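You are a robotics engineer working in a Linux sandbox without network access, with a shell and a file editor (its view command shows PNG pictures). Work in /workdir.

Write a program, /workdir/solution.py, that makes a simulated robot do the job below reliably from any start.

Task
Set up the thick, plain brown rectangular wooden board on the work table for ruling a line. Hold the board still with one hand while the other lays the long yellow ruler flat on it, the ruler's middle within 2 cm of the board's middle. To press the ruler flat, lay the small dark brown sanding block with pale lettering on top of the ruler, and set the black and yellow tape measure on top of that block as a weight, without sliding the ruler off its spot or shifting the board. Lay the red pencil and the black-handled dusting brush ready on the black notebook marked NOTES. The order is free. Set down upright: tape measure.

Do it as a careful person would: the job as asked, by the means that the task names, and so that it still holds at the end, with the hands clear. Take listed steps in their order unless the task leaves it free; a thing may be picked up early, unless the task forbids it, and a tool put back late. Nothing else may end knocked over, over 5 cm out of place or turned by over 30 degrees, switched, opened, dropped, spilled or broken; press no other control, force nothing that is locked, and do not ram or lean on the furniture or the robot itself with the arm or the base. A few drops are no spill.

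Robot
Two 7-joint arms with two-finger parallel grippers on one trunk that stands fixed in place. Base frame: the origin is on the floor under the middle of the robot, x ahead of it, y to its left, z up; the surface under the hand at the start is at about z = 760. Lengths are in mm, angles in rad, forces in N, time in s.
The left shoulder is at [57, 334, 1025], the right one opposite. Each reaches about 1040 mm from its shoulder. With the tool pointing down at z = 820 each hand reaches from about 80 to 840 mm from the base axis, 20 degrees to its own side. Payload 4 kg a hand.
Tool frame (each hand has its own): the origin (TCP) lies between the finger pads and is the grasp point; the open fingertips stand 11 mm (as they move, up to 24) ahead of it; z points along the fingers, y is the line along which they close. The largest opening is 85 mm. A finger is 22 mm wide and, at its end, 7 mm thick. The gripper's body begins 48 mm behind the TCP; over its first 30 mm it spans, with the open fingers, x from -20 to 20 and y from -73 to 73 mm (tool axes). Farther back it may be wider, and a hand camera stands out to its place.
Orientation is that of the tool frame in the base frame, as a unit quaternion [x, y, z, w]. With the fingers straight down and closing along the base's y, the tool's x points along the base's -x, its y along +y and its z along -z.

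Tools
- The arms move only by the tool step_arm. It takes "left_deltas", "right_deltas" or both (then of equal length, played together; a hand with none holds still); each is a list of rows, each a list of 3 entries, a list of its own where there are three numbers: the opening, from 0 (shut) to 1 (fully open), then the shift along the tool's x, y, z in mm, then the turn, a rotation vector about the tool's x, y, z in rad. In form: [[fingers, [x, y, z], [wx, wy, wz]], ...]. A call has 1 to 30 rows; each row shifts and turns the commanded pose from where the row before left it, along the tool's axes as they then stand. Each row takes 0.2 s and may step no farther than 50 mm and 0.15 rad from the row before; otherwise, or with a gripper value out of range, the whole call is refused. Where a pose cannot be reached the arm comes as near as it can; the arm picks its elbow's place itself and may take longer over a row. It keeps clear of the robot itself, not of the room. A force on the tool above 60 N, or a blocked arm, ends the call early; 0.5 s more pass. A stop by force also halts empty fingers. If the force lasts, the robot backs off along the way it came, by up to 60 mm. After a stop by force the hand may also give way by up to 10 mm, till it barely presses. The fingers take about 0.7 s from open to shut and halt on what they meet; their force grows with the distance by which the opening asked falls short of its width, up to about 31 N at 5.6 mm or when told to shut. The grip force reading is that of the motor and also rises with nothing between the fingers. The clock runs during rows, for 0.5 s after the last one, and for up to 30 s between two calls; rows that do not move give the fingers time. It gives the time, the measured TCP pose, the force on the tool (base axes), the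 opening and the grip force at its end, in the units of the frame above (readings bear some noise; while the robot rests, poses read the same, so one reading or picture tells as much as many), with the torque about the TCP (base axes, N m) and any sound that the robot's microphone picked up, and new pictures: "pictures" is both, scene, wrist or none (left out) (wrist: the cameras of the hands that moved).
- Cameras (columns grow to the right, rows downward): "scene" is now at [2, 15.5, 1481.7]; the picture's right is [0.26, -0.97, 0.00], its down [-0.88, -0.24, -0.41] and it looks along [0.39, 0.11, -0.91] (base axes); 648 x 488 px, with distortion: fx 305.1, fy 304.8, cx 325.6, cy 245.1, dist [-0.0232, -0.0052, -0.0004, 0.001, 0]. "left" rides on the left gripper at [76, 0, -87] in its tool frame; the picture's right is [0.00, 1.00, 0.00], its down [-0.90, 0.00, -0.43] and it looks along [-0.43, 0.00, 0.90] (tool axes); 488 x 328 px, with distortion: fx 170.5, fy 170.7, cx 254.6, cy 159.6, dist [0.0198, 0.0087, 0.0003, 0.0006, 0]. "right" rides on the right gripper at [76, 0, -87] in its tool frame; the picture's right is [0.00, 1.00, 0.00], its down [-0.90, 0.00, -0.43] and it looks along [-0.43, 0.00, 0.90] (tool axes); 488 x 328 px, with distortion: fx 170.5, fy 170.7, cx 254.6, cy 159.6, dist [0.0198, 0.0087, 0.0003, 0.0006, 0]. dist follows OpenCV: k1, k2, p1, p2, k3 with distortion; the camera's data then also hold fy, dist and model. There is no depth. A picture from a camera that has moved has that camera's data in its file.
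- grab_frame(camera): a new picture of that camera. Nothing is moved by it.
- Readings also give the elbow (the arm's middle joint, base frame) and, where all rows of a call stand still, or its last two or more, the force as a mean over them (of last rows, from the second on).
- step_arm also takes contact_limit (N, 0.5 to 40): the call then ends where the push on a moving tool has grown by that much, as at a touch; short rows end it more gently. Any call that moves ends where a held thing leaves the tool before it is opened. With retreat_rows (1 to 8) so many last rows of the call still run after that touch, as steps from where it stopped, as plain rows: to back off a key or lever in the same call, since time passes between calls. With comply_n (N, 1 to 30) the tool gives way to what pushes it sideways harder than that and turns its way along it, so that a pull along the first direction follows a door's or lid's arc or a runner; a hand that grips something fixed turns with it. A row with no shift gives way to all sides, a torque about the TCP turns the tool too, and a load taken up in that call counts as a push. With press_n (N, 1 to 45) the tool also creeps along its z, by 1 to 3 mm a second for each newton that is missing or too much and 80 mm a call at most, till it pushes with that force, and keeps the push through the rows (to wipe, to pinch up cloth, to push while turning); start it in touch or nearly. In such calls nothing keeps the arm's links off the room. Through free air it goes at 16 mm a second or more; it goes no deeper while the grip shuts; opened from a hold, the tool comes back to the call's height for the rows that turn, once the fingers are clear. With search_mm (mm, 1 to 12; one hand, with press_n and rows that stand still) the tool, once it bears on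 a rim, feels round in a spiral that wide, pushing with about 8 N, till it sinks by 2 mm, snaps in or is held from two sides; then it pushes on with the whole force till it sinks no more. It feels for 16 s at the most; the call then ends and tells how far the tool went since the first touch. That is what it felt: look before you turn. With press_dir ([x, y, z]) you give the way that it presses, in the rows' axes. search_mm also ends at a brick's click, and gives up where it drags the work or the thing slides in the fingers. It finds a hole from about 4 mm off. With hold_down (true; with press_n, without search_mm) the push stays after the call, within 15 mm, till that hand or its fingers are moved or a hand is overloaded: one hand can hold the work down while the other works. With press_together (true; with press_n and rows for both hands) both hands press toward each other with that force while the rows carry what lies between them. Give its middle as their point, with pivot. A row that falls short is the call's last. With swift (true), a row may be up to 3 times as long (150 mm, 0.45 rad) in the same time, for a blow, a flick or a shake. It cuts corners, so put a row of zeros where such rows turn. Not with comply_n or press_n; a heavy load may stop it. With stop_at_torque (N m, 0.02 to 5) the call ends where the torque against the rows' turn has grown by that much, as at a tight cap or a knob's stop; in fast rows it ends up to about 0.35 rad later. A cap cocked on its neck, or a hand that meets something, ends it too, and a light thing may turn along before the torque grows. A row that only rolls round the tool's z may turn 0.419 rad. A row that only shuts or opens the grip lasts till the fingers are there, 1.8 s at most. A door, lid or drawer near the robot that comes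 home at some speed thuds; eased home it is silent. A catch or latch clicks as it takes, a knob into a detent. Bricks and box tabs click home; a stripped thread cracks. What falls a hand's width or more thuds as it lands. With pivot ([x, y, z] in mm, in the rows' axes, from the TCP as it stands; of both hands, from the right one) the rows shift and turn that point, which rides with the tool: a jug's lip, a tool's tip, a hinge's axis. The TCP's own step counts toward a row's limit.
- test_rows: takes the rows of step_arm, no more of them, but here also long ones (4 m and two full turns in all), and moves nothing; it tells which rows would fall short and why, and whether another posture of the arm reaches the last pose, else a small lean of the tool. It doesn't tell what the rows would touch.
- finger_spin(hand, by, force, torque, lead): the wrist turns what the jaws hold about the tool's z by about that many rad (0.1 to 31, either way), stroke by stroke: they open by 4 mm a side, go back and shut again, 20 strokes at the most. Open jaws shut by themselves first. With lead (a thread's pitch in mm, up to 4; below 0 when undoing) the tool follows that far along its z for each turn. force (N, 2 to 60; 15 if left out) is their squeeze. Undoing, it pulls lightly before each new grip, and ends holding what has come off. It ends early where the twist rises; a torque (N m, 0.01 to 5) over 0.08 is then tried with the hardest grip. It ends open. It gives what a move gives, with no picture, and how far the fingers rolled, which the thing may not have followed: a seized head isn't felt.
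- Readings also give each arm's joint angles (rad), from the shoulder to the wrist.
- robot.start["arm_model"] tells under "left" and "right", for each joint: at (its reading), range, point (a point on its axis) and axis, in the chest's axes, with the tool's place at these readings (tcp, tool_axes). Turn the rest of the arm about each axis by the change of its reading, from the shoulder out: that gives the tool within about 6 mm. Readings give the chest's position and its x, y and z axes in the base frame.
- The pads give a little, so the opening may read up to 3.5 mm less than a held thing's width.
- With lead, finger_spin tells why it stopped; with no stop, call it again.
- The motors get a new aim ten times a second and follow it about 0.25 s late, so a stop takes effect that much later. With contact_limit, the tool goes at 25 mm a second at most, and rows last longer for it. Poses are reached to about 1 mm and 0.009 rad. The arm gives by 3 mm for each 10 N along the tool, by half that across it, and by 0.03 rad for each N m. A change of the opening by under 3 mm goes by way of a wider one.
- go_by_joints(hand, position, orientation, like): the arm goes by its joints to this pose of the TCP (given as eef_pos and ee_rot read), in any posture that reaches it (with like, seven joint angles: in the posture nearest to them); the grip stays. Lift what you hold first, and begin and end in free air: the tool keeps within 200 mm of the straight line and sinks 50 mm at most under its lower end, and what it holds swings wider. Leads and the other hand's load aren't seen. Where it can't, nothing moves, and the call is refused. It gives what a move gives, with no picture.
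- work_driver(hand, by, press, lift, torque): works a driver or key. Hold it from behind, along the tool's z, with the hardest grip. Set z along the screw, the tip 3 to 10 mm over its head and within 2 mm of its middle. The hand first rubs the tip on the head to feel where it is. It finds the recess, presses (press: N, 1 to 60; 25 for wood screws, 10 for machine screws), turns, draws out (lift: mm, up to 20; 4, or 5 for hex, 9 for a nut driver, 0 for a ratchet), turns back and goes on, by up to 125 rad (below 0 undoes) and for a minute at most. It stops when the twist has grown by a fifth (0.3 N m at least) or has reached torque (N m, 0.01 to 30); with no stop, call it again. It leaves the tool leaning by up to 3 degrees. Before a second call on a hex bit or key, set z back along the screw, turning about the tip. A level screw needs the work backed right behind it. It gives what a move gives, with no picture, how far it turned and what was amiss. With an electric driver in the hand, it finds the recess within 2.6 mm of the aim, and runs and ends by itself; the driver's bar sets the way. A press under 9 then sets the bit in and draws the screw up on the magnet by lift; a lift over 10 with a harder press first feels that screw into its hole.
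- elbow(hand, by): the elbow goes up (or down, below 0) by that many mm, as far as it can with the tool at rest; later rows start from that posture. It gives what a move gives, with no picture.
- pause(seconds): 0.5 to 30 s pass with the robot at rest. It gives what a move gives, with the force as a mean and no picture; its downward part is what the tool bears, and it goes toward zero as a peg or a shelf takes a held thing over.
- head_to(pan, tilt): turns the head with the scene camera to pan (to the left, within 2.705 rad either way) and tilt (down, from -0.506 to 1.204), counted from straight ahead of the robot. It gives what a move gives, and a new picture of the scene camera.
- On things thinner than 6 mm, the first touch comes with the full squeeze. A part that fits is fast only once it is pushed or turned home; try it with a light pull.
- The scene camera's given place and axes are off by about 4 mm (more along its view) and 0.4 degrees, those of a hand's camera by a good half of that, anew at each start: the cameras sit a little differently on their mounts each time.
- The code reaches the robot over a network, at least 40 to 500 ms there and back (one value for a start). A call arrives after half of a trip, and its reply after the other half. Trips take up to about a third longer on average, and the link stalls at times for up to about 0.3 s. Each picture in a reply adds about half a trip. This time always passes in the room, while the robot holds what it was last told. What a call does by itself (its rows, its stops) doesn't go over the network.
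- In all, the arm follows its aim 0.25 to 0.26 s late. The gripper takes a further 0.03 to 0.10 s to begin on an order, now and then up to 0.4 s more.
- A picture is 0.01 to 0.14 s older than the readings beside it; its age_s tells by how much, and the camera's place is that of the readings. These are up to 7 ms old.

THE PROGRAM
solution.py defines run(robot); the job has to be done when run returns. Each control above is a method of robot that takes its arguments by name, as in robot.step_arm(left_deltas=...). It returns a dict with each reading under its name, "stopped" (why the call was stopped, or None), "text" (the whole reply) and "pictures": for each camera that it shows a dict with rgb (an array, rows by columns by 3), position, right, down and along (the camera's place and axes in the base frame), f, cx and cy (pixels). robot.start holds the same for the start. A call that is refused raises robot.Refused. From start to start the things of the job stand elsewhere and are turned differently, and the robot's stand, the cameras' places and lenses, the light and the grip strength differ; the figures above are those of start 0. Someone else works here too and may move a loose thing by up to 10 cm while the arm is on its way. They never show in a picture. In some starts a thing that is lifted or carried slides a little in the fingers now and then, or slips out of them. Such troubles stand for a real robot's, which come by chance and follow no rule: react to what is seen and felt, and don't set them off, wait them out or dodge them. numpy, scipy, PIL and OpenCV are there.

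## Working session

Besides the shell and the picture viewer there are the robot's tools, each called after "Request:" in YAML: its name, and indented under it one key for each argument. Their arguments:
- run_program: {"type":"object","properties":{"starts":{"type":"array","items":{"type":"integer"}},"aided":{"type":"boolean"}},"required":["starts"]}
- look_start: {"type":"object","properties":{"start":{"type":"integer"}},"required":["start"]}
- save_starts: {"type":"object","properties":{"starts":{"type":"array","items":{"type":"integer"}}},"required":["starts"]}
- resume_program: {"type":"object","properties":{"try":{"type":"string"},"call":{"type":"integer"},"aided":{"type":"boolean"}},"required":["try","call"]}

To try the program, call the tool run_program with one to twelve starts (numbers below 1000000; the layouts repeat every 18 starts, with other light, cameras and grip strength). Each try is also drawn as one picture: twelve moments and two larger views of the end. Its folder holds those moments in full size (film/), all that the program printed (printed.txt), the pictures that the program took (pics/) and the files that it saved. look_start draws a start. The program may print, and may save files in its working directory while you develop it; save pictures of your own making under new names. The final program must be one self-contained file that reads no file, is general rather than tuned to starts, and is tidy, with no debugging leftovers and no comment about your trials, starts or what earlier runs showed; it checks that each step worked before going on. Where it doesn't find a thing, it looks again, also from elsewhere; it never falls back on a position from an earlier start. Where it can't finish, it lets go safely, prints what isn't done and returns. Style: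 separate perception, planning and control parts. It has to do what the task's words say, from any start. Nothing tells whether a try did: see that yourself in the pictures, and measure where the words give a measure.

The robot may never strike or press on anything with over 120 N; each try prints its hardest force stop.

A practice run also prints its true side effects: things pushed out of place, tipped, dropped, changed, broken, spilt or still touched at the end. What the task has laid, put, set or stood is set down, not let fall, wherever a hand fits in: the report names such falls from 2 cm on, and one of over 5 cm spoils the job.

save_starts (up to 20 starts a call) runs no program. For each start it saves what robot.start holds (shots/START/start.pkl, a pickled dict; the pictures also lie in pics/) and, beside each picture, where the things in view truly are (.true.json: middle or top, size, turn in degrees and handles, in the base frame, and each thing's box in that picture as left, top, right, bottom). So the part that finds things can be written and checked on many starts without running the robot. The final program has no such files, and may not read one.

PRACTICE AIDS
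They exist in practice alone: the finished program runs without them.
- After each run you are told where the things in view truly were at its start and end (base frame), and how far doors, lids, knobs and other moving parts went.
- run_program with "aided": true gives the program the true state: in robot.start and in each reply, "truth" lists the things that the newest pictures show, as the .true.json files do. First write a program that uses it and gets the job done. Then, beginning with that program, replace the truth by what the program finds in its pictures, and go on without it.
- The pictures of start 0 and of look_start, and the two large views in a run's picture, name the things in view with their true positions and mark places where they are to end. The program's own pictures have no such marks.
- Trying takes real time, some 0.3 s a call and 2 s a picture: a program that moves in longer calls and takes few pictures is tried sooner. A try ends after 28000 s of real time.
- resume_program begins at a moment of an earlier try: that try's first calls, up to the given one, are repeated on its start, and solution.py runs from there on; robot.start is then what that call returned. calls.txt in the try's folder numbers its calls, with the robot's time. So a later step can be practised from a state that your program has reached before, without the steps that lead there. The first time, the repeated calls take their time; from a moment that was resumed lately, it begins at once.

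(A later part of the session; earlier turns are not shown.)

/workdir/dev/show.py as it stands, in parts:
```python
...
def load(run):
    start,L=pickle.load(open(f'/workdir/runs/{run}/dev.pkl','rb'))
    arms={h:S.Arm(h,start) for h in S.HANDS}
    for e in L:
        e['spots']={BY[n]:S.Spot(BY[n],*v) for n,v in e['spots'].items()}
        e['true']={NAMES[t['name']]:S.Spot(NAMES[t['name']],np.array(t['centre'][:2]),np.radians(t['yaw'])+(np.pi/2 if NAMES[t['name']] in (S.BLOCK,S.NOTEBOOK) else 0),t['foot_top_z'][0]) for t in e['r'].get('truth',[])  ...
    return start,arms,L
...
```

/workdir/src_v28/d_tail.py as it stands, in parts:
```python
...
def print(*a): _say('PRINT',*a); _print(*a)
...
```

Request:
run_program:
  starts: [1048,1049,1050,1051,1052,1053,1054,1055,1056]

```text
start 1048: the program ran to its end; ended at 423 s after 209 calls; force stops 0; side effects: none; picture: runs/054_start1048/film.png
truly, at the start (base frame, mm): ruler middle [289.0, 564.0, 761.0], turned -90.0 degrees; mahogany blank middle [269.0, 179.0, 775.0], turned 7.0 degrees; sanding block middle [785.0, -280.0, 766.0], turned -86.0 degrees; tape measure middle [395.0, 425.0, 793.0], turned -5.0 degrees; pencil middle [381.0, -37.0, 764.0], turned 94.0 degrees; notebook middle [258.0, -150.0, 766.0], turned 13.0 degrees; dusting brush middle [647.0, 157.0, 771.0], turned -15.0 degrees; oil spray button middle [660.0, -150.0, 877.0], slid to -0.0 (shut 0.0, open 5.0); microfibre cloth middle [591.0, -94.0, 778.0], its own corners [[521.0, -35.0, 793.0], [537.0, -167.0, 763.0], [678.0, -109.0, 777.0], [642.0, -43.0, 786.0]], 43% lying open; fretboard oil bottle middle [660.0, -150.0, 813.0], turned 175.0 degrees; parts box lid middle [710.0, -138.0, 783.0], turned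 -84.0 degrees; small parts box middle [710.0, -138.0, 770.0], turned -84.0 degrees; file case lid middle [621.0, 38.0, 763.0], turned to 180.0 degrees (shut 0.0, open 180.0); wax block middle [738.0, -165.0, 770.0], turned -90.0 degrees; file case middle [679.0, 38.0, 766.0], turned -90.0 degrees; nut file middle [664.0, 33.0, 766.0], turned -89.0 degrees
truly, at the end (base frame, mm): ruler middle [274.0, 178.0, 791.0], turned -173.0 degrees; mahogany blank middle [269.0, 179.0, 775.0], turned 7.0 degrees; sanding block middle [272.0, 178.0, 799.0], turned -82.0 degrees; tape measure middle [266.0, 181.0, 839.0], turned 7.0 degrees; pencil middle [236.0, -158.0, 777.0], turned 103.0 degrees; notebook middle [258.0, -150.0, 766.0], turned 13.0 degrees; dusting brush middle [288.0, -147.0, 784.0], turned -77.0 degrees; winder chuck middle [604.0, 546.0, 785.0], turned to -0.0 degrees (shut 0.0, open 360.0)
truly, parts that move: oil spray button slides from 0 (shut) to 5 (open) mm: -0 at the start, -0 to -0 on the way, -0 at the end; file case lid turns from 0 (shut) to 180 (open) degrees: 180 at the start, 180 to 180 on the way, 180 at the end; winder chuck turns from 0 (shut) to 360 (open) degrees: -0 at the start, -0 to -0 on the way, -0 at the end; sanitiser lid turns from 0 (shut) to 100 (open) degrees: -0 at the start, -0 to -0 on the way, -0 at the end; wrench case lid turns from 0 (shut) to 180 (open) degrees: 180 at the start, 180 to 180 on the way, 180 at the end; winder trigger slides from 0 (shut) to 4 (open) mm: -0 at the start, -0 to -0 on the way, -0 at the end; tuner power button slides from 0 (shut) to 2 (open) mm: -0 at the start, -0 to -0 on the way, -0 at the end; sanitiser start button slides from 0 (shut) to 1 (open) mm: -0 at the start, -0 to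 -0 on the way, -0 at the end
Setback: the ruler slipped out of the fingers.
Setback: the fingers met the ruler.
Setback: the fingers met the ruler.
Done.

start 1049: the program ran to its end; ended at 279 s after 126 calls; force stops 0; side effects: none; picture: runs/054_start1049/film.png
truly, at the start (base frame, mm): ruler middle [246.0, 437.0, 761.0], turned -90.0 degrees; mahogany blank middle [336.0, 160.0, 775.0], turned -172.0 degrees; sanding block middle [835.0, -280.0, 766.0], turned -86.0 degrees; tape measure middle [450.0, 424.0, 793.0], turned -36.0 degrees; pencil middle [326.0, -71.0, 764.0], turned 78.0 degrees; notebook middle [454.0, -151.0, 766.0], turned -9.0 degrees; dusting brush middle [697.0, 157.0, 771.0], turned -15.0 degrees; oil spray button middle [711.0, -150.0, 877.0], slid to -0.0 (shut 0.0, open 5.0); microfibre cloth middle [641.0, -94.0, 778.0], its own corners [[571.0, -35.0, 793.0], [587.0, -167.0, 763.0], [729.0, -108.0, 777.0], [692.0, -43.0, 786.0]], 43% lying open; fretboard oil bottle middle [711.0, -150.0, 813.0], turned 175.0 degrees; parts box lid middle [760.0, -138.0, 783.0], turned -84.0 degrees; file case lid middle [671.0, 38.0, 763.0], turned to 180.0 degrees (shut 0.0, open 180.0); small parts box middle [760.0, -138.0, 770.0], turned -84.0 degrees; long hex key middle [685.0, 333.0, 766.0], turned -67.0 degrees; wrench case lid middle [670.0, 357.0, 765.0], turned to 180.0 degrees (shut 0.0, open 180.0); wax block middle [788.0, -165.0, 770.0], turned -90.0 degrees
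truly, at the end (base frame, mm): ruler middle [339.0, 160.0, 791.0], turned -172.0 degrees; mahogany blank middle [336.0, 160.0, 775.0], turned -172.0 degrees; sanding block middle [334.0, 160.0, 799.0], turned -82.0 degrees; tape measure middle [336.0, 159.0, 839.0], turned 8.0 degrees; pencil middle [435.0, -153.0, 777.0], turned 82.0 degrees; notebook middle [454.0, -151.0, 766.0], turned -9.0 degrees; dusting brush middle [485.0, -154.0, 784.0], turned -98.0 degrees
truly, parts that move: oil spray button slides from 0 (shut) to 5 (open) mm: -0 at the start, -0 to -0 on the way, -0 at the end; file case lid turns from 0 (shut) to 180 (open) degrees: 180 at the start, 180 to 180 on the way, 180 at the end; wrench case lid turns from 0 (shut) to 180 (open) degrees: 180 at the start, 180 to 180 on the way, 180 at the end; sanitiser lid turns from 0 (shut) to 100 (open) degrees: -0 at the start, -0 to -0 on the way, -0 at the end; sanitiser start button slides from 0 (shut) to 1 (open) mm: -0 at the start, -0 to -0 on the way, -0 at the end; winder chuck turns from 0 (shut) to 360 (open) degrees: -0 at the start, -0 to -0 on the way, -0 at the end; winder trigger slides from 0 (shut) to 4 (open) mm: -0 at the start, -0 to -0 on the way, -0 at the end; tuner power button slides from 0 (shut) to 2 (open) mm: -0 at the start, -0 to -0 on the way, -0 at the end
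Done.

start 1050: the program ran to its end; ended at 331 s after 128 calls; force stops 0; side effects: none; picture: runs/054_start1050/film.png
truly, at the start (base frame, mm): ruler middle [351.0, 556.0, 761.0], turned -90.0 degrees; mahogany blank middle [312.0, 95.0, 775.0], turned 12.0 degrees; sanding block middle [785.0, -280.0, 766.0], turned -86.0 degrees; tape measure middle [331.0, 243.0, 793.0], turned -41.0 degrees; pencil middle [401.0, -13.0, 764.0], turned -179.0 degrees; notebook middle [340.0, -158.0, 766.0], turned -101.0 degrees; dusting brush middle [647.0, 157.0, 771.0], turned -15.0 degrees; oil spray button middle [660.0, -150.0, 877.0], slid to -0.0 (shut 0.0, open 5.0); long hex key middle [635.0, 333.0, 766.0], turned -67.0 degrees; microfibre cloth middle [591.0, -94.0, 778.0], its own corners [[521.0, -35.0, 793.0], [537.0, -167.0, 763.0], [678.0, -109.0, 777.0], [642.0, -43.0, 786.0]], 43% lying open; wrench case lid middle [620.0, 357.0, 765.0], turned to 180.0 degrees (shut 0.0, open 180.0); guitar pick middle [619.0, 363.0, 764.0], turned -85.0 degrees; long hex bit middle [675.0, 330.0, 783.0], turned -90.0 degrees; long hex bit middle [683.0, 330.0, 783.0], turned -90.0 degrees; fretboard oil bottle middle [660.0, -150.0, 813.0], turned 175.0 degrees; long hex bit middle [691.0, 330.0, 783.0], turned -90.0 degrees
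truly, at the end (base frame, mm): ruler middle [288.0, 76.0, 791.0], turned -167.0 degrees; mahogany blank middle [288.0, 77.0, 775.0], turned 13.0 degrees; sanding block middle [282.0, 76.0, 799.0], turned -76.0 degrees; tape measure middle [282.0, 73.0, 839.0], turned 14.0 degrees; pencil middle [337.0, -189.0, 777.0], turned 170.0 degrees; notebook middle [340.0, -158.0, 766.0], turned -101.0 degrees; dusting brush middle [353.0, -137.0, 784.0], turned -11.0 degrees; winder chuck middle [604.0, 546.0, 785.0], turned to -0.0 degrees (shut 0.0, open 360.0); grey table runner middle [587.0, 520.0, 761.0], turned -93.0 degrees
truly, parts that move: oil spray button slides from 0 (shut) to 5 (open) mm: -0 at the start, -0 to -0 on the way, -0 at the end; wrench case lid turns from 0 (shut) to 180 (open) degrees: 180 at the start, 180 to 180 on the way, 180 at the end; sanitiser lid turns from 0 (shut) to 100 (open) degrees: -0 at the start, -0 to -0 on the way, -0 at the end; winder chuck turns from 0 (shut) to 360 (open) degrees: -0 at the start, -0 to -0 on the way, -0 at the end; sanitiser start button slides from 0 (shut) to 1 (open) mm: -0 at the start, -0 to -0 on the way, -0 at the end; file case lid turns from 0 (shut) to 180 (open) degrees: 180 at the start, 180 to 180 on the way, 180 at the end; winder trigger slides from 0 (shut) to 4 (open) mm: -0 at the start, -0 to -0 on the way, -0 at the end; capo lever turns from 0 (shut) to 30 (open) degrees: -0 at the start, -0 to -0 on the way, -0 at the end
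Done.

start 1051: the program ran to its end; ended at 387 s after 179 calls; force stops 0; side effects: none; picture: runs/054_start1051/film.png
truly, at the start (base frame, mm): ruler middle [283.0, 403.0, 761.0], turned -90.0 degrees; mahogany blank middle [330.0, 80.0, 775.0], turned -90.0 degrees; sanding block middle [785.0, -330.0, 766.0], turned -86.0 degrees; tape measure middle [389.0, 353.0, 793.0], turned -156.0 degrees; pencil middle [224.0, -57.0, 764.0], turned 98.0 degrees; notebook middle [370.0, -192.0, 766.0], turned 88.0 degrees; dusting brush middle [647.0, 107.0, 771.0], turned -15.0 degrees; oil spray button middle [660.0, -200.0, 877.0], slid to -0.0 (shut 0.0, open 5.0); long hex key middle [635.0, 283.0, 766.0], turned -67.0 degrees; wrench case lid middle [620.0, 307.0, 765.0], turned to 180.0 degrees (shut 0.0, open 180.0); long hex bit middle [675.0, 280.0, 783.0], turned -90.0 degrees; guitar pick middle [619.0, 313.0, 764.0], turned -85.0 degrees; long hex bit middle [683.0, 280.0, 783.0], turned -90.0 degrees; long hex bit middle [691.0, 280.0, 783.0], turned -90.0 degrees; file case lid middle [621.0, -12.0, 763.0], turned to 180.0 degrees (shut 0.0, open 180.0); truss rod wrench middle [719.0, 296.0, 784.0], turned -90.0 degrees
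truly, at the end (base frame, mm): ruler middle [329.0, 81.0, 791.0], turned -90.0 degrees; mahogany blank middle [330.0, 80.0, 775.0], turned -90.0 degrees; sanding block middle [329.0, 84.0, 799.0], turned 0.0 degrees; tape measure middle [326.0, 87.0, 839.0], turned 90.0 degrees; pencil middle [372.0, -163.0, 777.0], turned 178.0 degrees; notebook middle [370.0, -192.0, 766.0], turned 88.0 degrees; dusting brush middle [375.0, -215.0, 784.0], turned -2.0 degrees; bench tuner middle [510.0, 925.0, 777.0], turned -82.0 degrees
truly, parts that move: oil spray button slides from 0 (shut) to 5 (open) mm: -0 at the start, -0 to -0 on the way, -0 at the end; wrench case lid turns from 0 (shut) to 180 (open) degrees: 180 at the start, 180 to 180 on the way, 180 at the end; file case lid turns from 0 (shut) to 180 (open) degrees: 180 at the start, 180 to 180 on the way, 180 at the end; sanitiser lid turns from 0 (shut) to 100 (open) degrees: -0 at the start, -0 to -0 on the way, -0 at the end; winder chuck turns from 0 (shut) to 360 (open) degrees: -0 at the start, -0 to -0 on the way, -0 at the end; sanitiser start button slides from 0 (shut) to 1 (open) mm: -0 at the start, -0 to -0 on the way, -0 at the end; sixth tuning peg turns from 0 (shut) to 360 (open) degrees: 0 at the start, 0 to 0 on the way, 0 at the end; fifth tuning peg turns from 0 (shut) to 360 (open) degrees: 0 at the start, 0 to 0 on the way, 0 at the end
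Setback: the ruler slipped out of the fingers.
Setback: the ruler slipped out of the fingers.
Done.

start 1052: the program ran to its end; ended at 227 s after 113 calls; force stops 0; side effects: none; picture: runs/054_start1052/film.png
truly, at the start (base frame, mm): ruler middle [848.0, 497.0, 761.0], turned -135.0 degrees; mahogany blank middle [674.0, 152.0, 775.0], turned -44.0 degrees; sanding block middle [746.0, -435.0, 766.0], turned -131.0 degrees; tape measure middle [682.0, 312.0, 793.0], turned 173.0 degrees; pencil middle [566.0, 135.0, 764.0], turned 139.0 degrees; notebook middle [538.0, -40.0, 766.0], turned 36.0 degrees; dusting brush middle [958.0, -28.0, 771.0], turned -60.0 degrees; oil spray button middle [750.0, -255.0, 877.0], slid to -0.0 (shut 0.0, open 5.0); fretboard oil bottle middle [750.0, -255.0, 813.0], turned 130.0 degrees; microfibre cloth middle [741.0, -166.0, 778.0], its own corners [[732.0, -74.0, 793.0], [650.0, -179.0, 763.0], [792.0, -238.0, 777.0], [813.0, -166.0, 786.0]], 43% lying open; parts box lid middle [793.0, -281.0, 783.0], turned -129.0 degrees; small parts box middle [793.0, -281.0, 770.0], turned -129.0 degrees; wax block middle [794.0, -321.0, 770.0], turned -135.0 degrees
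truly, at the end (base frame, mm): ruler middle [671.0, 152.0, 791.0], turned 136.0 degrees; mahogany blank middle [674.0, 152.0, 775.0], turned -44.0 degrees; sanding block middle [669.0, 152.0, 799.0], turned -104.0 degrees; tape measure middle [670.0, 154.0, 839.0], turned 166.0 degrees; pencil middle [520.0, -59.0, 777.0], turned 126.0 degrees; notebook middle [538.0, -40.0, 766.0], turned 36.0 degrees; dusting brush middle [564.0, -26.0, 784.0], turned -53.0 degrees
truly, parts that move: oil spray button slides from 0 (shut) to 5 (open) mm: -0 at the start, -0 to -0 on the way, -0 at the end; file case lid turns from 0 (shut) to 180 (open) degrees: 180 at the start, 180 to 180 on the way, 180 at the end; wrench case lid turns from 0 (shut) to 180 (open) degrees: 180 at the start, 180 to 180 on the way, 180 at the end; sixth tuning peg turns from 0 (shut) to 360 (open) degrees: 0 at the start, 0 to 0 on the way, 0 at the end; fifth tuning peg turns from 0 (shut) to 360 (open) degrees: 0 at the start, 0 to 0 on the way, 0 at the end; fourth tuning peg turns from 0 (shut) to 360 (open) degrees: 0 at the start, 0 to 0 on the way, 0 at the end
Setback: the dusting brush has moved.
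Done.

start 1053: the program ran to its end; ended at 338 s after 163 calls; force stops 0; side effects: none; picture: runs/054_start1053/film.png
truly, at the start (base frame, mm): ruler middle [219.0, 538.0, 761.0], turned -90.0 degrees; mahogany blank middle [273.0, 156.0, 775.0], turned 157.0 degrees; sanding block middle [785.0, -280.0, 766.0], turned -86.0 degrees; tape measure middle [364.0, 484.0, 793.0], turned -24.0 degrees; pencil middle [320.0, -10.0, 764.0], turned 0.0 degrees; notebook middle [357.0, -157.0, 766.0], turned -14.0 degrees; dusting brush middle [647.0, 157.0, 771.0], turned -15.0 degrees; oil spray button middle [660.0, -150.0, 877.0], slid to -0.0 (shut 0.0, open 5.0); fretboard oil bottle middle [660.0, -150.0, 813.0], turned 175.0 degrees; microfibre cloth middle [591.0, -94.0, 778.0], its own corners [[521.0, -35.0, 793.0], [537.0, -167.0, 763.0], [678.0, -109.0, 777.0], [642.0, -43.0, 786.0]], 43% lying open; wrench case lid middle [620.0, 357.0, 765.0], turned to 180.0 degrees (shut 0.0, open 180.0); long hex key middle [635.0, 333.0, 766.0], turned -67.0 degrees; parts box lid middle [710.0, -138.0, 783.0], turned -84.0 degrees; guitar pick middle [619.0, 363.0, 764.0], turned -85.0 degrees; small parts box middle [710.0, -138.0, 770.0], turned -84.0 degrees; long hex bit middle [675.0, 330.0, 783.0], turned -90.0 degrees
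truly, at the end (base frame, mm): ruler middle [275.0, 154.0, 791.0], turned 172.0 degrees; mahogany blank middle [273.0, 156.0, 775.0], turned 157.0 degrees; sanding block middle [278.0, 152.0, 799.0], turned -98.0 degrees; tape measure middle [273.0, 153.0, 839.0], turned -8.0 degrees; pencil middle [334.0, -149.0, 777.0], turned -104.0 degrees; notebook middle [357.0, -157.0, 766.0], turned -14.0 degrees; dusting brush middle [384.0, -170.0, 784.0], turned -104.0 degrees; winder chuck middle [604.0, 546.0, 785.0], turned to -0.0 degrees (shut 0.0, open 360.0); grey table runner middle [587.0, 520.0, 761.0], turned -93.0 degrees
truly, parts that move: oil spray button slides from 0 (shut) to 5 (open) mm: -0 at the start, -0 to -0 on the way, -0 at the end; wrench case lid turns from 0 (shut) to 180 (open) degrees: 180 at the start, 180 to 180 on the way, 180 at the end; sanitiser lid turns from 0 (shut) to 100 (open) degrees: -0 at the start, -0 to -0 on the way, -0 at the end; winder chuck turns from 0 (shut) to 360 (open) degrees: -0 at the start, -0 to -0 on the way, -0 at the end; file case lid turns from 0 (shut) to 180 (open) degrees: 180 at the start, 180 to 180 on the way, 180 at the end; winder trigger slides from 0 (shut) to 4 (open) mm: -0 at the start, -0 to -0 on the way, -0 at the end; sanitiser start button slides from 0 (shut) to 1 (open) mm: -0 at the start, -0 to -0 on the way, -0 at the end; sixth tuning peg turns from 0 (shut) to 360 (open) degrees: 0 at the start, 0 to 0 on the way, 0 at the end
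Setback: the pencil has moved.
Setback: the ruler slipped out of the fingers.
Done.

start 1054: the program ran to its end; ended at 242 s after 124 calls; force stops 0; side effects: none; picture: runs/054_start1054/film.png
truly, at the start (base frame, mm): ruler middle [309.0, 332.0, 761.0], turned -90.0 degrees; mahogany blank middle [385.0, 44.0, 775.0], turned 81.0 degrees; sanding block middle [885.0, -430.0, 766.0], turned -86.0 degrees; tape measure middle [439.0, 317.0, 793.0], turned -107.0 degrees; pencil middle [299.0, -206.0, 764.0], turned -94.0 degrees; notebook middle [490.0, -216.0, 766.0], turned 33.0 degrees; dusting brush middle [747.0, 7.0, 771.0], turned -15.0 degrees; oil spray button middle [760.0, -300.0, 877.0], slid to -0.0 (shut 0.0, open 5.0); wrench case lid middle [720.0, 207.0, 765.0], turned to 180.0 degrees (shut 0.0, open 180.0); guitar pick middle [719.0, 213.0, 764.0], turned -85.0 degrees; microfibre cloth middle [691.0, -244.0, 778.0], its own corners [[621.0, -185.0, 793.0], [637.0, -317.0, 763.0], [778.0, -259.0, 777.0], [742.0, -193.0, 786.0]], 43% lying open; long hex key middle [735.0, 183.0, 766.0], turned -67.0 degrees; sanitiser lid middle [704.0, 324.0, 781.0], turned to -0.0 degrees (shut 0.0, open 100.0); sanitiser box middle [707.0, 324.0, 765.0], turned -90.0 degrees; sanitiser start button middle [732.0, 326.0, 787.0], slid to -0.0 (shut 0.0, open 1.0); long hex bit middle [775.0, 180.0, 783.0], turned -90.0 degrees
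truly, at the end (base frame, mm): ruler middle [386.0, 43.0, 791.0], turned -98.0 degrees; mahogany blank middle [385.0, 44.0, 775.0], turned 81.0 degrees; sanding block middle [387.0, 48.0, 799.0], turned -8.0 degrees; tape measure middle [386.0, 51.0, 839.0], turned -98.0 degrees; pencil middle [462.0, -225.0, 777.0], turned -56.0 degrees; notebook middle [490.0, -216.0, 766.0], turned 33.0 degrees; dusting brush middle [516.0, -204.0, 784.0], turned -57.0 degrees
truly, parts that move: oil spray button slides from 0 (shut) to 5 (open) mm: -0 at the start, -0 to -0 on the way, -0 at the end; wrench case lid turns from 0 (shut) to 180 (open) degrees: 180 at the start, 180 to 180 on the way, 180 at the end; sanitiser lid turns from 0 (shut) to 100 (open) degrees: -0 at the start, -0 to -0 on the way, -0 at the end; sanitiser start button slides from 0 (shut) to 1 (open) mm: -0 at the start, -0 to -0 on the way, -0 at the end; file case lid turns from 0 (shut) to 180 (open) degrees: 180 at the start, 180 to 180 on the way, 180 at the end; winder chuck turns from 0 (shut) to 360 (open) degrees: -0 at the start, -0 to -0 on the way, -0 at the end; sixth tuning peg turns from 0 (shut) to 360 (open) degrees: 0 at the start, 0 to 0 on the way, 0 at the end; fifth tuning peg turns from 0 (shut) to 360 (open) degrees: 0 at the start, 0 to 0 on the way, 0 at the end
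Setback: the fingers did not close on the pencil.
Done.

start 1055: the program ran to its end; ended at 329 s after 171 calls; force stops 0; side effects: none; picture: runs/054_start1055/film.png
truly, at the start (base frame, mm): ruler middle [427.0, 482.0, 761.0], turned -90.0 degrees; mahogany blank middle [309.0, 38.0, 775.0], turned -1.0 degrees; sanding block middle [785.0, -380.0, 766.0], turned -86.0 degrees; tape measure middle [369.0, 193.0, 793.0], turned 30.0 degrees; pencil middle [217.0, -165.0, 764.0], turned 94.0 degrees; notebook middle [370.0, -250.0, 766.0], turned -164.0 degrees; dusting brush middle [647.0, 57.0, 771.0], turned -15.0 degrees; oil spray button middle [661.0, -250.0, 877.0], slid to -0.0 (shut 0.0, open 5.0); microfibre cloth middle [591.0, -194.0, 778.0], its own corners [[521.0, -135.0, 793.0], [537.0, -267.0, 763.0], [679.0, -208.0, 777.0], [642.0, -143.0, 786.0]], 43% lying open; fretboard oil bottle middle [661.0, -250.0, 813.0], turned 175.0 degrees; long hex key middle [635.0, 233.0, 766.0], turned -67.0 degrees; wrench case lid middle [620.0, 257.0, 765.0], turned to 180.0 degrees (shut 0.0, open 180.0); guitar pick middle [619.0, 264.0, 764.0], turned -85.0 degrees; long hex bit middle [675.0, 230.0, 783.0], turned -90.0 degrees; long hex bit middle [683.0, 230.0, 783.0], turned -90.0 degrees; long hex bit middle [691.0, 230.0, 783.0], turned -90.0 degrees
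truly, at the end (base frame, mm): ruler middle [309.0, 35.0, 791.0], turned -180.0 degrees; mahogany blank middle [309.0, 38.0, 775.0], turned -1.0 degrees; sanding block middle [309.0, 37.0, 799.0], turned -90.0 degrees; tape measure middle [307.0, 34.0, 839.0], turned 0.0 degrees; pencil middle [340.0, -264.0, 777.0], turned 106.0 degrees; notebook middle [370.0, -250.0, 766.0], turned -164.0 degrees; dusting brush middle [394.0, -249.0, 784.0], turned -73.0 degrees; bench tuner middle [510.0, 875.0, 777.0], turned -82.0 degrees
truly, parts that move: oil spray button slides from 0 (shut) to 5 (open) mm: -0 at the start, -0 to -0 on the way, -0 at the end; wrench case lid turns from 0 (shut) to 180 (open) degrees: 180 at the start, 180 to 180 on the way, 180 at the end; winder chuck turns from 0 (shut) to 360 (open) degrees: -0 at the start, -0 to -0 on the way, -0 at the end; file case lid turns from 0 (shut) to 180 (open) degrees: 180 at the start, 180 to 180 on the way, 180 at the end; sanitiser lid turns from 0 (shut) to 100 (open) degrees: -0 at the start, -0 to -0 on the way, -0 at the end; sanitiser start button slides from 0 (shut) to 1 (open) mm: -0 at the start, -0 to -0 on the way, -0 at the end; winder trigger slides from 0 (shut) to 4 (open) mm: -0 at the start, -0 to -0 on the way, -0 at the end; second tuning peg turns from 0 (shut) to 360 (open) degrees: 0 at the start, 0 to 0 on the way, 0 at the end
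Setback: the sanding block slipped out of the fingers.
Setback: the sanding block slipped out of the fingers.
Setback: the sanding block slipped out of the fingers.
Done.

start 1056: the program ran to its end; ended at 283 s after 124 calls; force stops 0; side effects: none; picture: runs/054_start1056/film.png
truly, at the start (base frame, mm): ruler middle [297.0, 269.0, 761.0], turned -90.0 degrees; mahogany blank middle [416.0, 136.0, 775.0], turned 78.0 degrees; sanding block middle [885.0, -330.0, 766.0], turned -86.0 degrees; tape measure middle [361.0, 355.0, 793.0], turned -68.0 degrees; pencil middle [296.0, -44.0, 764.0], turned -102.0 degrees; notebook middle [466.0, -194.0, 766.0], turned -111.0 degrees; dusting brush middle [747.0, 107.0, 771.0], turned -15.0 degrees; oil spray button middle [761.0, -200.0, 877.0], slid to -0.0 (shut 0.0, open 5.0); microfibre cloth middle [691.0, -144.0, 778.0], its own corners [[621.0, -85.0, 793.0], [637.0, -217.0, 763.0], [779.0, -158.0, 777.0], [742.0, -93.0, 786.0]], 43% lying open; fretboard oil bottle middle [761.0, -200.0, 813.0], turned 175.0 degrees; wrench case lid middle [720.0, 307.0, 765.0], turned to 180.0 degrees (shut 0.0, open 180.0); guitar pick middle [719.0, 314.0, 764.0], turned -85.0 degrees; long hex key middle [735.0, 283.0, 766.0], turned -67.0 degrees; sanitiser lid middle [703.0, 424.0, 781.0], turned to -0.0 degrees (shut 0.0, open 100.0); long hex bit middle [775.0, 280.0, 783.0], turned -90.0 degrees; file case lid middle [721.0, -12.0, 763.0], turned to 180.0 degrees (shut 0.0, open 180.0)
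truly, at the end (base frame, mm): ruler middle [415.0, 135.0, 791.0], turned -102.0 degrees; mahogany blank middle [416.0, 136.0, 775.0], turned 78.0 degrees; sanding block middle [414.0, 135.0, 799.0], turned -12.0 degrees; tape measure middle [415.0, 133.0, 839.0], turned -102.0 degrees; pencil middle [468.0, -166.0, 777.0], turned -20.0 degrees; notebook middle [466.0, -194.0, 766.0], turned -111.0 degrees; dusting brush middle [462.0, -222.0, 784.0], turned -21.0 degrees
truly, parts that move: oil spray button slides from 0 (shut) to 5 (open) mm: -0 at the start, -0 to -0 on the way, -0 at the end; wrench case lid turns from 0 (shut) to 180 (open) degrees: 180 at the start, 180 to 180 on the way, 180 at the end; sanitiser lid turns from 0 (shut) to 100 (open) degrees: -0 at the start, -0 to -0 on the way, -0 at the end; file case lid turns from 0 (shut) to 180 (open) degrees: 180 at the start, 180 to 180 on the way, 180 at the end; winder chuck turns from 0 (shut) to 360 (open) degrees: -0 at the start, -0 to -0 on the way, -0 at the end; sanitiser start button slides from 0 (shut) to 1 (open) mm: -0 at the start, -0 to -0 on the way, -0 at the end; winder trigger slides from 0 (shut) to 4 (open) mm: -0 at the start, -0 to -0 on the way, -0 at the end; sixth tuning peg turns from 0 (shut) to 360 (open) degrees: 0 at the start, 0 to 0 on the way, 0 at the end
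Done.
```

```bash
cd /workdir && cat runs/054_start1050/printed.txt && cat runs/054_start1050/calls.txt | cut -c1-170 | head -140; ls runs/054_start1050/pics | grep png | tr '\n' ' '; cat dev/track.py
```

```text
Done.
1 4.0 s step_arm
2 7.9 s step_arm
3 12.1 s step_arm
4 16.0 s step_arm
5 17.6 s head_to
6 18.3 s grab_frame
7 27.0 s test_rows
8 31.9 s step_arm
9 32.4 s grab_frame
10 35.0 s step_arm
11 35.5 s grab_frame
12 38.5 s step_arm
13 40.8 s step_arm
14 43.4 s step_arm
15 44.5 s step_arm
16 46.0 s step_arm
17 49.1 s step_arm
18 49.6 s grab_frame
19 52.0 s step_arm
20 56.0 s step_arm
21 57.3 s step_arm
22 59.1 s step_arm
23 60.8 s step_arm
24 61.2 s grab_frame
25 65.8 s step_arm
26 66.2 s test_rows
27 70.2 s step_arm
28 70.8 s grab_frame
29 73.4 s step_arm
30 73.9 s grab_frame
31 77.0 s step_arm
32 79.3 s step_arm
33 81.7 s step_arm
34 82.8 s step_arm
35 84.3 s step_arm
36 90.2 s step_arm
37 90.6 s grab_frame
38 92.8 s step_arm
39 97.2 s step_arm
40 98.6 s step_arm
41 100.4 s step_arm
42 102.0 s step_arm
43 102.4 s grab_frame
44 108.3 s test_rows
45 111.3 s step_arm
46 111.7 s grab_frame
47 114.9 s step_arm
48 115.4 s grab_frame
49 120.6 s step_arm
50 122.2 s step_arm
51 127.1 s step_arm
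52 131.4 s step_arm
53 133.0 s step_arm
54 137.2 s step_arm
55 138.9 s step_arm
56 140.9 s step_arm
57 142.5 s step_arm
58 143.0 s grab_frame
59 149.2 s step_arm
60 149.6 s test_rows
61 150.1 s test_rows
62 155.2 s step_arm
63 155.7 s grab_frame
64 158.7 s step_arm
65 164.2 s step_arm
66 167.4 s step_arm
67 169.9 s step_arm
68 174.4 s step_arm
69 174.8 s grab_frame
70 179.5 s step_arm
71 179.9 s grab_frame
72 183.1 s step_arm
73 183.5 s grab_frame
74 186.1 s step_arm
75 187.7 s step_arm
76 190.0 s step_arm
77 191.2 s step_arm
78 193.4 s step_arm
79 200.4 s step_arm
80 207.0 s step_arm
81 208.1 s step_arm
82 212.3 s step_arm
83 213.7 s step_arm
84 215.2 s step_arm
85 217.8 s step_arm
86 218.2 s grab_frame
87 222.7 s step_arm
88 225.2 s step_arm
89 225.7 s test_rows
90 230.7 s step_arm
91 231.1 s grab_frame
92 234.0 s step_arm
93 234.4 s grab_frame
94 237.1 s step_arm
95 239.0 s step_arm
96 241.5 s step_arm
97 243.4 s step_arm
98 245.4 s step_arm
99 250.6 s step_arm
100 254.8 s step_arm
101 255.3 s grab_frame
102 257.3 s step_arm
103 261.2 s step_arm
104 262.8 s step_arm
105 264.6 s step_arm
106 266.3 s step_arm
107 266.7 s grab_frame
108 273.5 s step_arm
109 284.5 s go_by_joints
110 284.9 s test_rows
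111 287.3 s step_arm
112 287.8 s grab_frame
113 290.9 s step_arm
114 291.4 s grab_frame
115 296.6 s step_arm
116 298.6 s step_arm
117 303.5 s step_arm
118 308.0 s step_arm
119 308.4 s grab_frame
120 311.8 s step_arm
121 316.0 s step_arm
122 317.3 s step_arm
123 319.3 s step_arm
124 320.9 s step_arm
125 321.4 s grab_frame
126 328.5 s step_arm
127 329.9 s head_to
128 330.5 s grab_frame
000_left.png 000_right.png 000_scene.png 007_scene.png 008_scene.png 012_right.png 015_right.png 024_right.png 032_right.png 038_left.png 040_left.png 050_left.png 057_left.png 062_left.png 065_left.png 078_left.png 084_right.png 092_left.png 095_left.png 097_left.png 113_left.png 119_right.png 121_right.png 131_right.png 137_right.png 143_left.png 146_left.png 152_left.png 158_left.png 161_scene.png 162_scene.png """track.py run thing x y yaw: where each of a run's pictures shows a thing."""
import sys,glob,json,os; sys.path[:0]=['/workdir/dev']
import lib as S, numpy as np, cv2
run,name=sys.argv[1:3]; thing={t.name:t for t in S.LOOKS}[name]; xy=np.array(sys.argv[3:5],float)
for f in sorted(glob.glob(f'/workdir/runs/{run}/pics/*.png')):
    p=json.load(open(f[:-4]+'.json')); p['rgb']=cv2.imread(f)[...,::-1].copy()
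    p.setdefault('f',p.get('fx'))
    v=S.View(p,np.array([[0,0,5000.,1]]))
    s=S.Finder(v,thing).search(xy,110,760.,count=2)[0]
    if s.seen>0.6 and s.fit>0.7: print(os.path.basename(f)[:-4],s.spot.xy.round(),round(np.degrees(S.wrap(s.spot.yaw,np.pi))),f'seen {s.seen:.2f} fit {s.fit:.2f}')
```

View /workdir/runs/054_start1050/film.png

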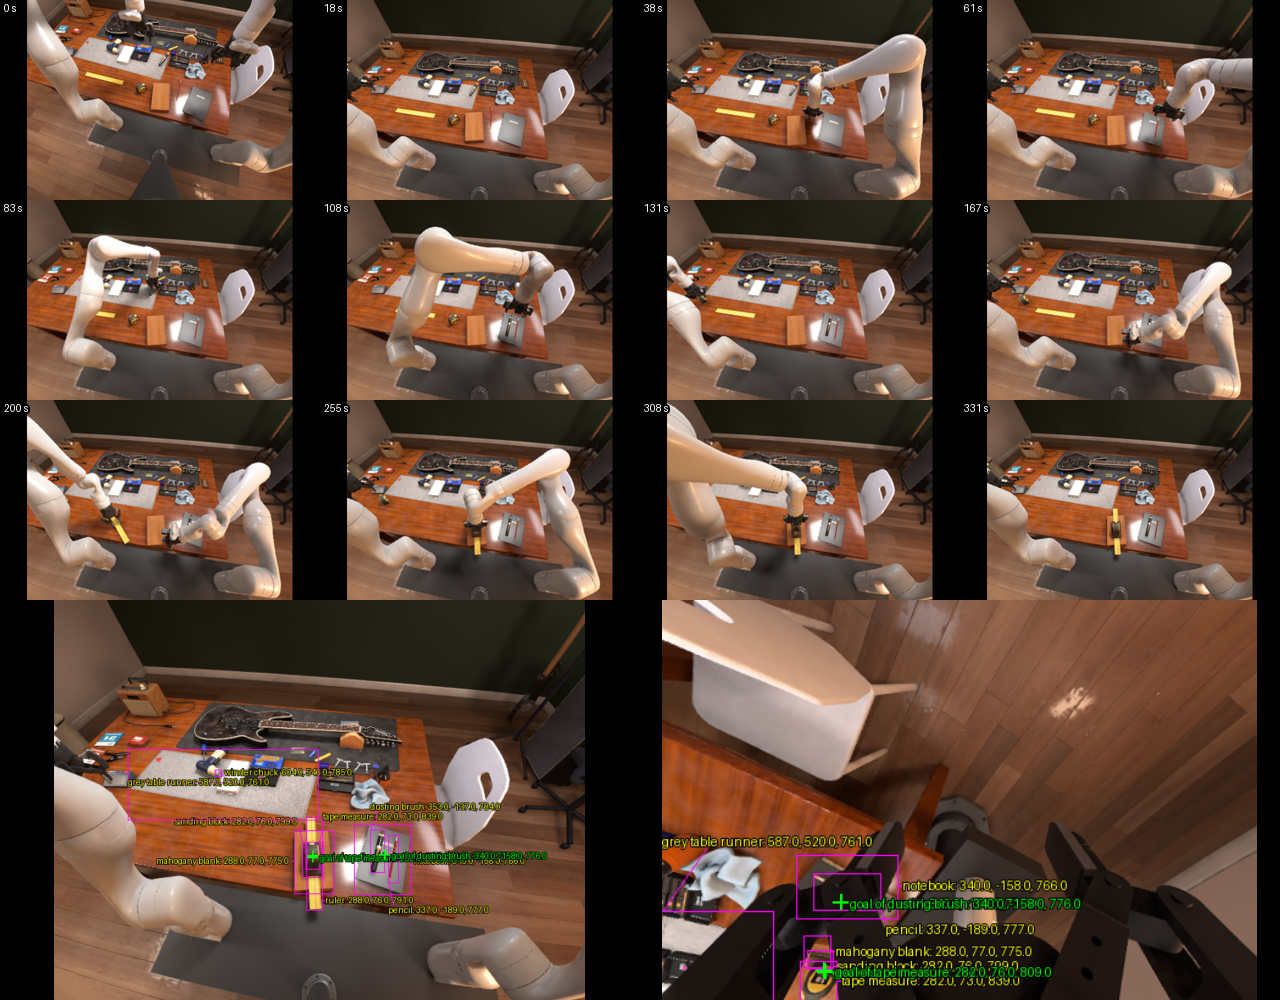

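```bash
cd /workdir && ls runs/054_start1050/film; grep -n "^BOARD\|^LOOKS\|= Thing(" solution.py | head; python3 dev/track.py 054_start1050 "board" 300 85 2>&1 | tail -20
```

```text
00_0s.png
01_18s.png
02_38s.png
03_61s.png
04_83s.png
05_108s.png
06_131s.png
07_167s.png
08_200s.png
09_255s.png
10_308s.png
11_331s.png
43:BOARD = Thing("board", 200, 120, 30)
44:NOTEBOOK = Thing("notebook", 210, 155, 13)
45:RULER = Thing("ruler", 312, 34, 3)
46:BLOCK = Thing("sanding block", 110, 60, 13)
47:TAPE = Thing("tape measure", 72, 32, 67, 2 * np.pi)
48:PENCIL = Thing("pencil", 172, 8, 8)
49:BRUSH = Thing("dusting brush", 155, 22, 24, 2 * np.pi)
51:TOPPLED = Thing("toppled tape measure", 68, 72, 32, 2 * np.pi)      # its length runs from its foot to its top
560:LOOKS = {
920:COLUMN = Thing("arm's column", 110, 110, 400)
000_right [309.  96.] 11 seen 0.71 fit 1.04
000_scene [310.  99.] 12 seen 1.00 fit 0.98
007_scene [312.  99.] 11 seen 1.00 fit 0.97
008_scene [312.  99.] 12 seen 1.00 fit 0.97
012_right [319.  92.] 11 seen 1.00 fit 0.87
032_right [293.  67.] 12 seen 1.00 fit 0.86
057_left [289.  78.] 12 seen 1.00 fit 0.78
062_left [288.  77.] 14 seen 0.85 fit 0.98
084_right [290.  81.] 13 seen 1.00 fit 0.96
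092_left [289.  76.] 13 seen 1.00 fit 0.95
095_left [285.  75.] 13 seen 1.00 fit 0.87
113_left [291.  77.] 14 seen 1.00 fit 0.79
137_right [292.  76.] 12 seen 1.00 fit 0.86
158_left [289.  78.] 12 seen 1.00 fit 0.81
161_scene [288.  82.] 12 seen 1.00 fit 0.78
162_scene [288.  82.] 12 seen 1.00 fit 0.78
```

View /workdir/runs/054_start1053/film.png

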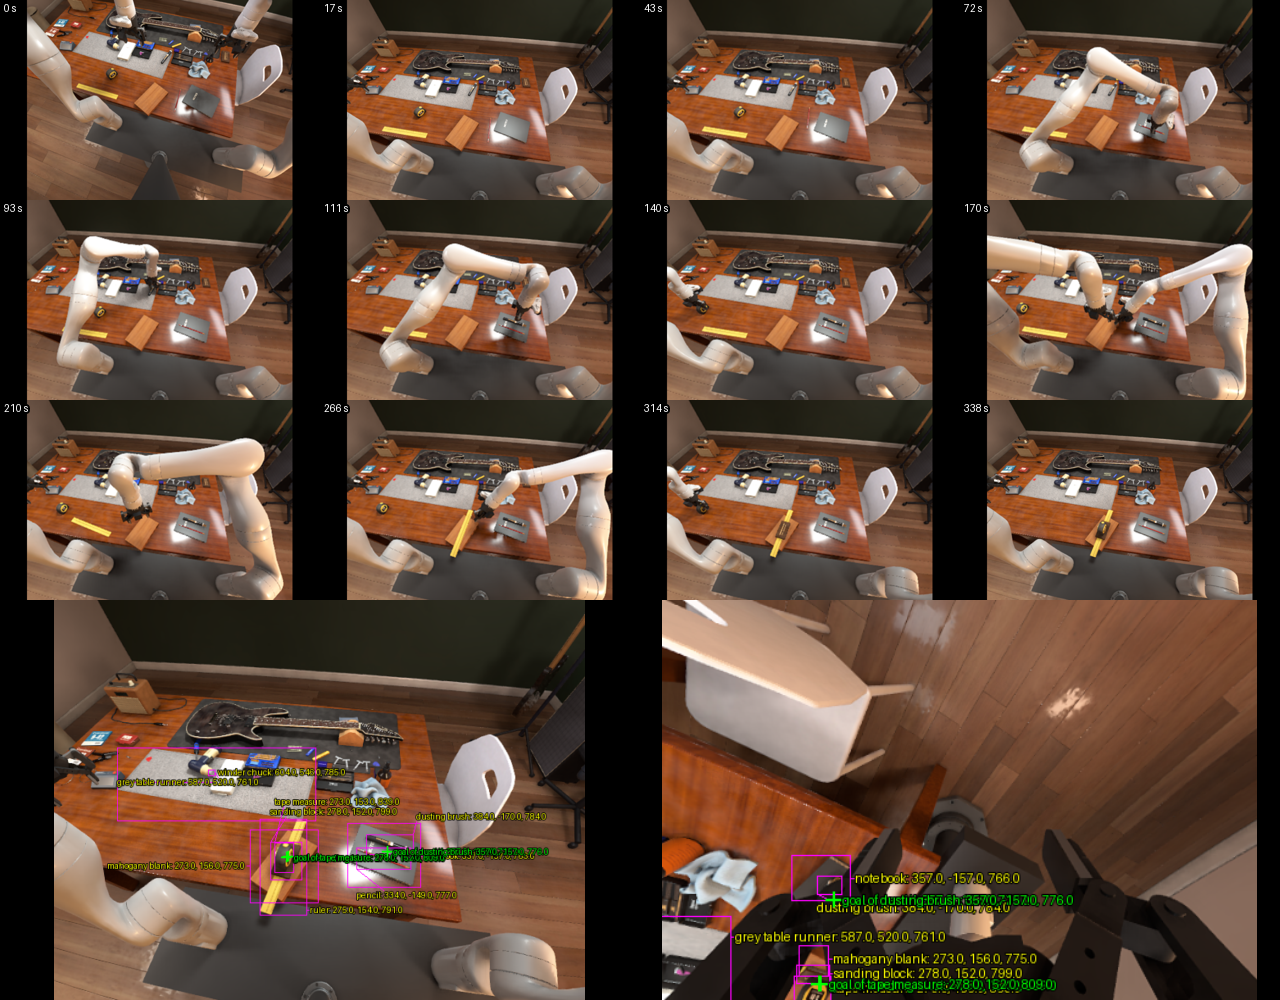

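```bash
cd /workdir && python3 - <<'E'
import cv2, numpy as np, json
r='runs/054_start1050/'
ims=[]
for f in ['01_18s','02_38s','03_61s']:
    im=cv2.imread(r+'film/'+f+'.png'); h,w=im.shape[:2]
    c=im[int(h*.45):int(h*.85),int(w*.35):int(w*.75)]
    ims.append(cv2.resize(c,(488,368),interpolation=cv2.INTER_CUBIC))
top=np.hstack(ims)
bot=np.hstack([cv2.imread(r+'pics/'+f+'.png') for f in ['012_right','015_right','024_right']])
cv2.imwrite('/tmp/m2.png',np.vstack([top,bot]))
for f in ['012_right','015_right','024_right','032_right']:
    p=json.load(open(r+'pics/'+f+'.json')); print(f,p['position'],p['along'])
E
```

```text
012_right [472.7, -4.8, 1021.6] [-0.4326, -0.0079, -0.9015]
015_right [475.9, -12.7, 907.0] [-0.4338, -0.013, -0.9009]
024_right [408.1, -191.8, 900.9] [-0.4325, 0.0696, -0.899]
032_right [410.7, -201.7, 1035.1] [-0.4278, 0.0731, -0.9009]
```

View /tmp/m2.png

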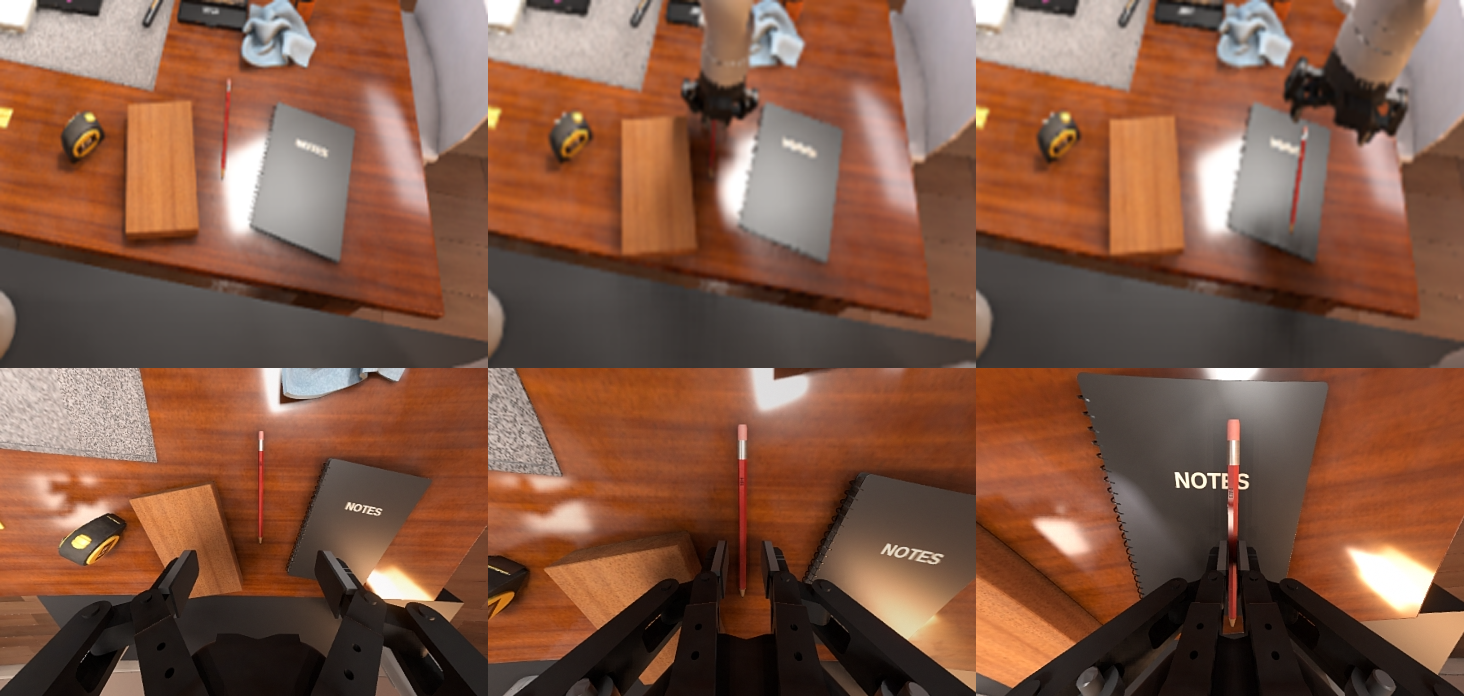

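```bash
cd /workdir && python3 - <<'E'
import cv2, numpy as np, json
r='runs/054_start1050/'
out=[]
for f in ['012_right','015_right']:
    p=json.load(open(r+'pics/'+f+'.json')); im=cv2.imread(r+'pics/'+f+'.png')
    R=np.array([p['right'],p['down'],p['along']]); c=np.array(p['position']); fx=p.get('f',p.get('fx'))
    for (x,y,a),col in (((312,95,12),(0,255,0)),((288,77,13),(255,255,0))):
        a=np.radians(a); u=np.array([np.cos(a),np.sin(a)]); v=np.array([-u[1],u[0]])
        cs=[np.r_[np.array([x,y])+i*100*u+j*60*v,790] for i,j in((1,1),(1,-1),(-1,-1),(-1,1),(1,1))]
        for A,B in zip(cs,cs[1:]):
            for t in np.linspace(0,1,60):
                q=R@(A+(B-A)*t-c)
                if q[2]>5:
                    n=q[:2]/q[2]; r2=n@n; n=n*(1+p['dist'][0]*r2+p['dist'][1]*r2*r2)
                    cv2.circle(im,(int(fx*n[0]+p['cx']),int(fx*n[1]+p['cy'])),1,col,-1)
    out.append(im)
cv2.imwrite('/tmp/m3.png',np.hstack(out))
E
sed -n 1,60p solution.py; grep -n "^# \|^class \|^def " solution.py | head -150
```

```text
"""Sets up a board for ruling a line, and lays a pencil and a brush on a notebook.

The parts are: the model of things and robot, perception, planning, control, and the job
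that ties them together. Lengths are in mm, angles in rad, places in the base frame.
"""
from collections import Counter
from contextlib import suppress
from dataclasses import dataclass, field, replace
from functools import partial
from itertools import product

import cv2
import numpy as np
from scipy.ndimage import gaussian_filter1d
from scipy.sparse import csr_matrix
from scipy.sparse.csgraph import dijkstra
from scipy.spatial.transform import Rotation

# ======================================================================================
# Model: the things of the job and the robot's body
# ======================================================================================

TABLE_Z = 760.0
TRAVEL_HEIGHT = 150.0           # of empty fingers above the table; clears the tallest things on it
HANDS = ("left", "right")
SIDE = {"left": 1.0, "right": -1.0}
OTHER = {"left": "right", "right": "left"}
FULL_OPENING = 85.0
HAND_LENGTH = 310.0             # from the wrist's centre to the TCP
UP = np.array([0.0, 0.0, 1.0])


@dataclass(frozen=True)
class Thing:
    """A thing of the job, with the size of the box around it."""
    name: str
    length: float
    width: float
    height: float
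    period: float = np.pi       # the turn after which it looks the same


BOARD = Thing("board", 200, 120, 30)
NOTEBOOK = Thing("notebook", 210, 155, 13)
RULER = Thing("ruler", 312, 34, 3)
BLOCK = Thing("sanding block", 110, 60, 13)
TAPE = Thing("tape measure", 72, 32, 67, 2 * np.pi)
PENCIL = Thing("pencil", 172, 8, 8)
BRUSH = Thing("dusting brush", 155, 22, 24, 2 * np.pi)
THINGS = (BOARD, NOTEBOOK, RULER, BLOCK, TAPE, PENCIL, BRUSH)
TOPPLED = Thing("toppled tape measure", 68, 72, 32, 2 * np.pi)      # its length runs from its foot to its top
OTHER_FORM = {TAPE: TOPPLED, TOPPLED: TAPE}
GOES_ON = {PENCIL: NOTEBOOK, BRUSH: NOTEBOOK, RULER: BOARD, BLOCK: RULER, TAPE: BLOCK}   # in working order


def foundation(thing):
    """The thing at the bottom of the pile to which a thing belongs."""
    return foundation(GOES_ON[thing]) if thing in GOES_ON else thing


19:# ======================================================================================
20:# Model: the things of the job and the robot's body
21:# ======================================================================================
34:class Thing:
56:def foundation(thing):
61:def direction(angle):
66:def wrap(angle, period=2 * np.pi):
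71:class Spot:
129:# An aim is a pose of a hand: x, y, z of the TCP, heading, tilt, roll. With no tilt and roll
130:# the fingers point down and the tool's -x points along the heading. A tilt turns the tool
131:# about the line along which the fingers close; below zero it lifts the camera's side.
133:def tool_axes(aim):
141:def shifted(aim, shift):
145:def carried_aim(aim, before, after):
150:def tip_length(opening):
155:def hand_spheres(opening):
170:def with_radii(centres, radii):
174:def place_spheres(aim, spheres):
180:def sphere_gaps(sets, others):
190:class Arm:
269:def body_spheres(reading, arms):
286:# ======================================================================================
287:# Perception: colours, models of how the things look, and the search for them in a picture
288:# ======================================================================================
295:def between(values, none_below, low, high, none_above):
301:def ramp(values, none, full):
305:def colour_features(rgb):
314:def yellow(f):
318:def glossy_yellow(f):
323:def not_yellow(f):
327:def light_wood(f):
332:def dark_wood(f):
337:def grey(f):
341:def black(f):
345:def table_wood(f):
352:def pale(f):
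357:def open_ground(f):
361:def contrast(a, b):
367:# A cue turns the features at a station's few probes into evidence from 0 to 1.
369:def patch(colour):
374:def edge(colour):
379:def yellow_end(f):
384:def plain(f):
389:def red_line(f):
397:def dark_line(f):
403:def lettering(f):
408:def white_mark(f):
415:class Part:
429:def stations(xs, ys, z, *offsets):
435:def slab_parts(thing, colour, slack):
450:def board_parts(slack):
455:def ruler_parts(slack):
463:def block_parts(slack):
469:def notebook_parts(slack):
478:def pencil_parts(slack):
489:def brush_parts(slack):
503:def tape_parts(slack):
524:def toppled_parts(slack):
553:class Look:
572:def merit(evidence):
578:class Sighting:
589:class View:
636:class Finder:
723:class Terrain:
793:class Scene:
916:# ======================================================================================
917:# Planning: grasps, places, the hold on the board, and paths
918:# ======================================================================================
927:class Style:
953:class Grasp:
1003:class Transfer:
1012:def fingertip_aims(points, height):
1024:class Planner:
1266:class LowPath:
1373:# ======================================================================================
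1374:# Control: moving the hands, feeling for contact, taking pictures
1375:# ======================================================================================
1380:class Rig:
1503:# ======================================================================================
1504:# The job: look, take, carry, set down, check, and try again after a setback
1505:# ======================================================================================
1513:class Setback(Exception):
1517:class Blocked(Setback):
1521:def require(condition, complaint, setback=Setback):
1526:class Job:
1926:def run(robot):
```

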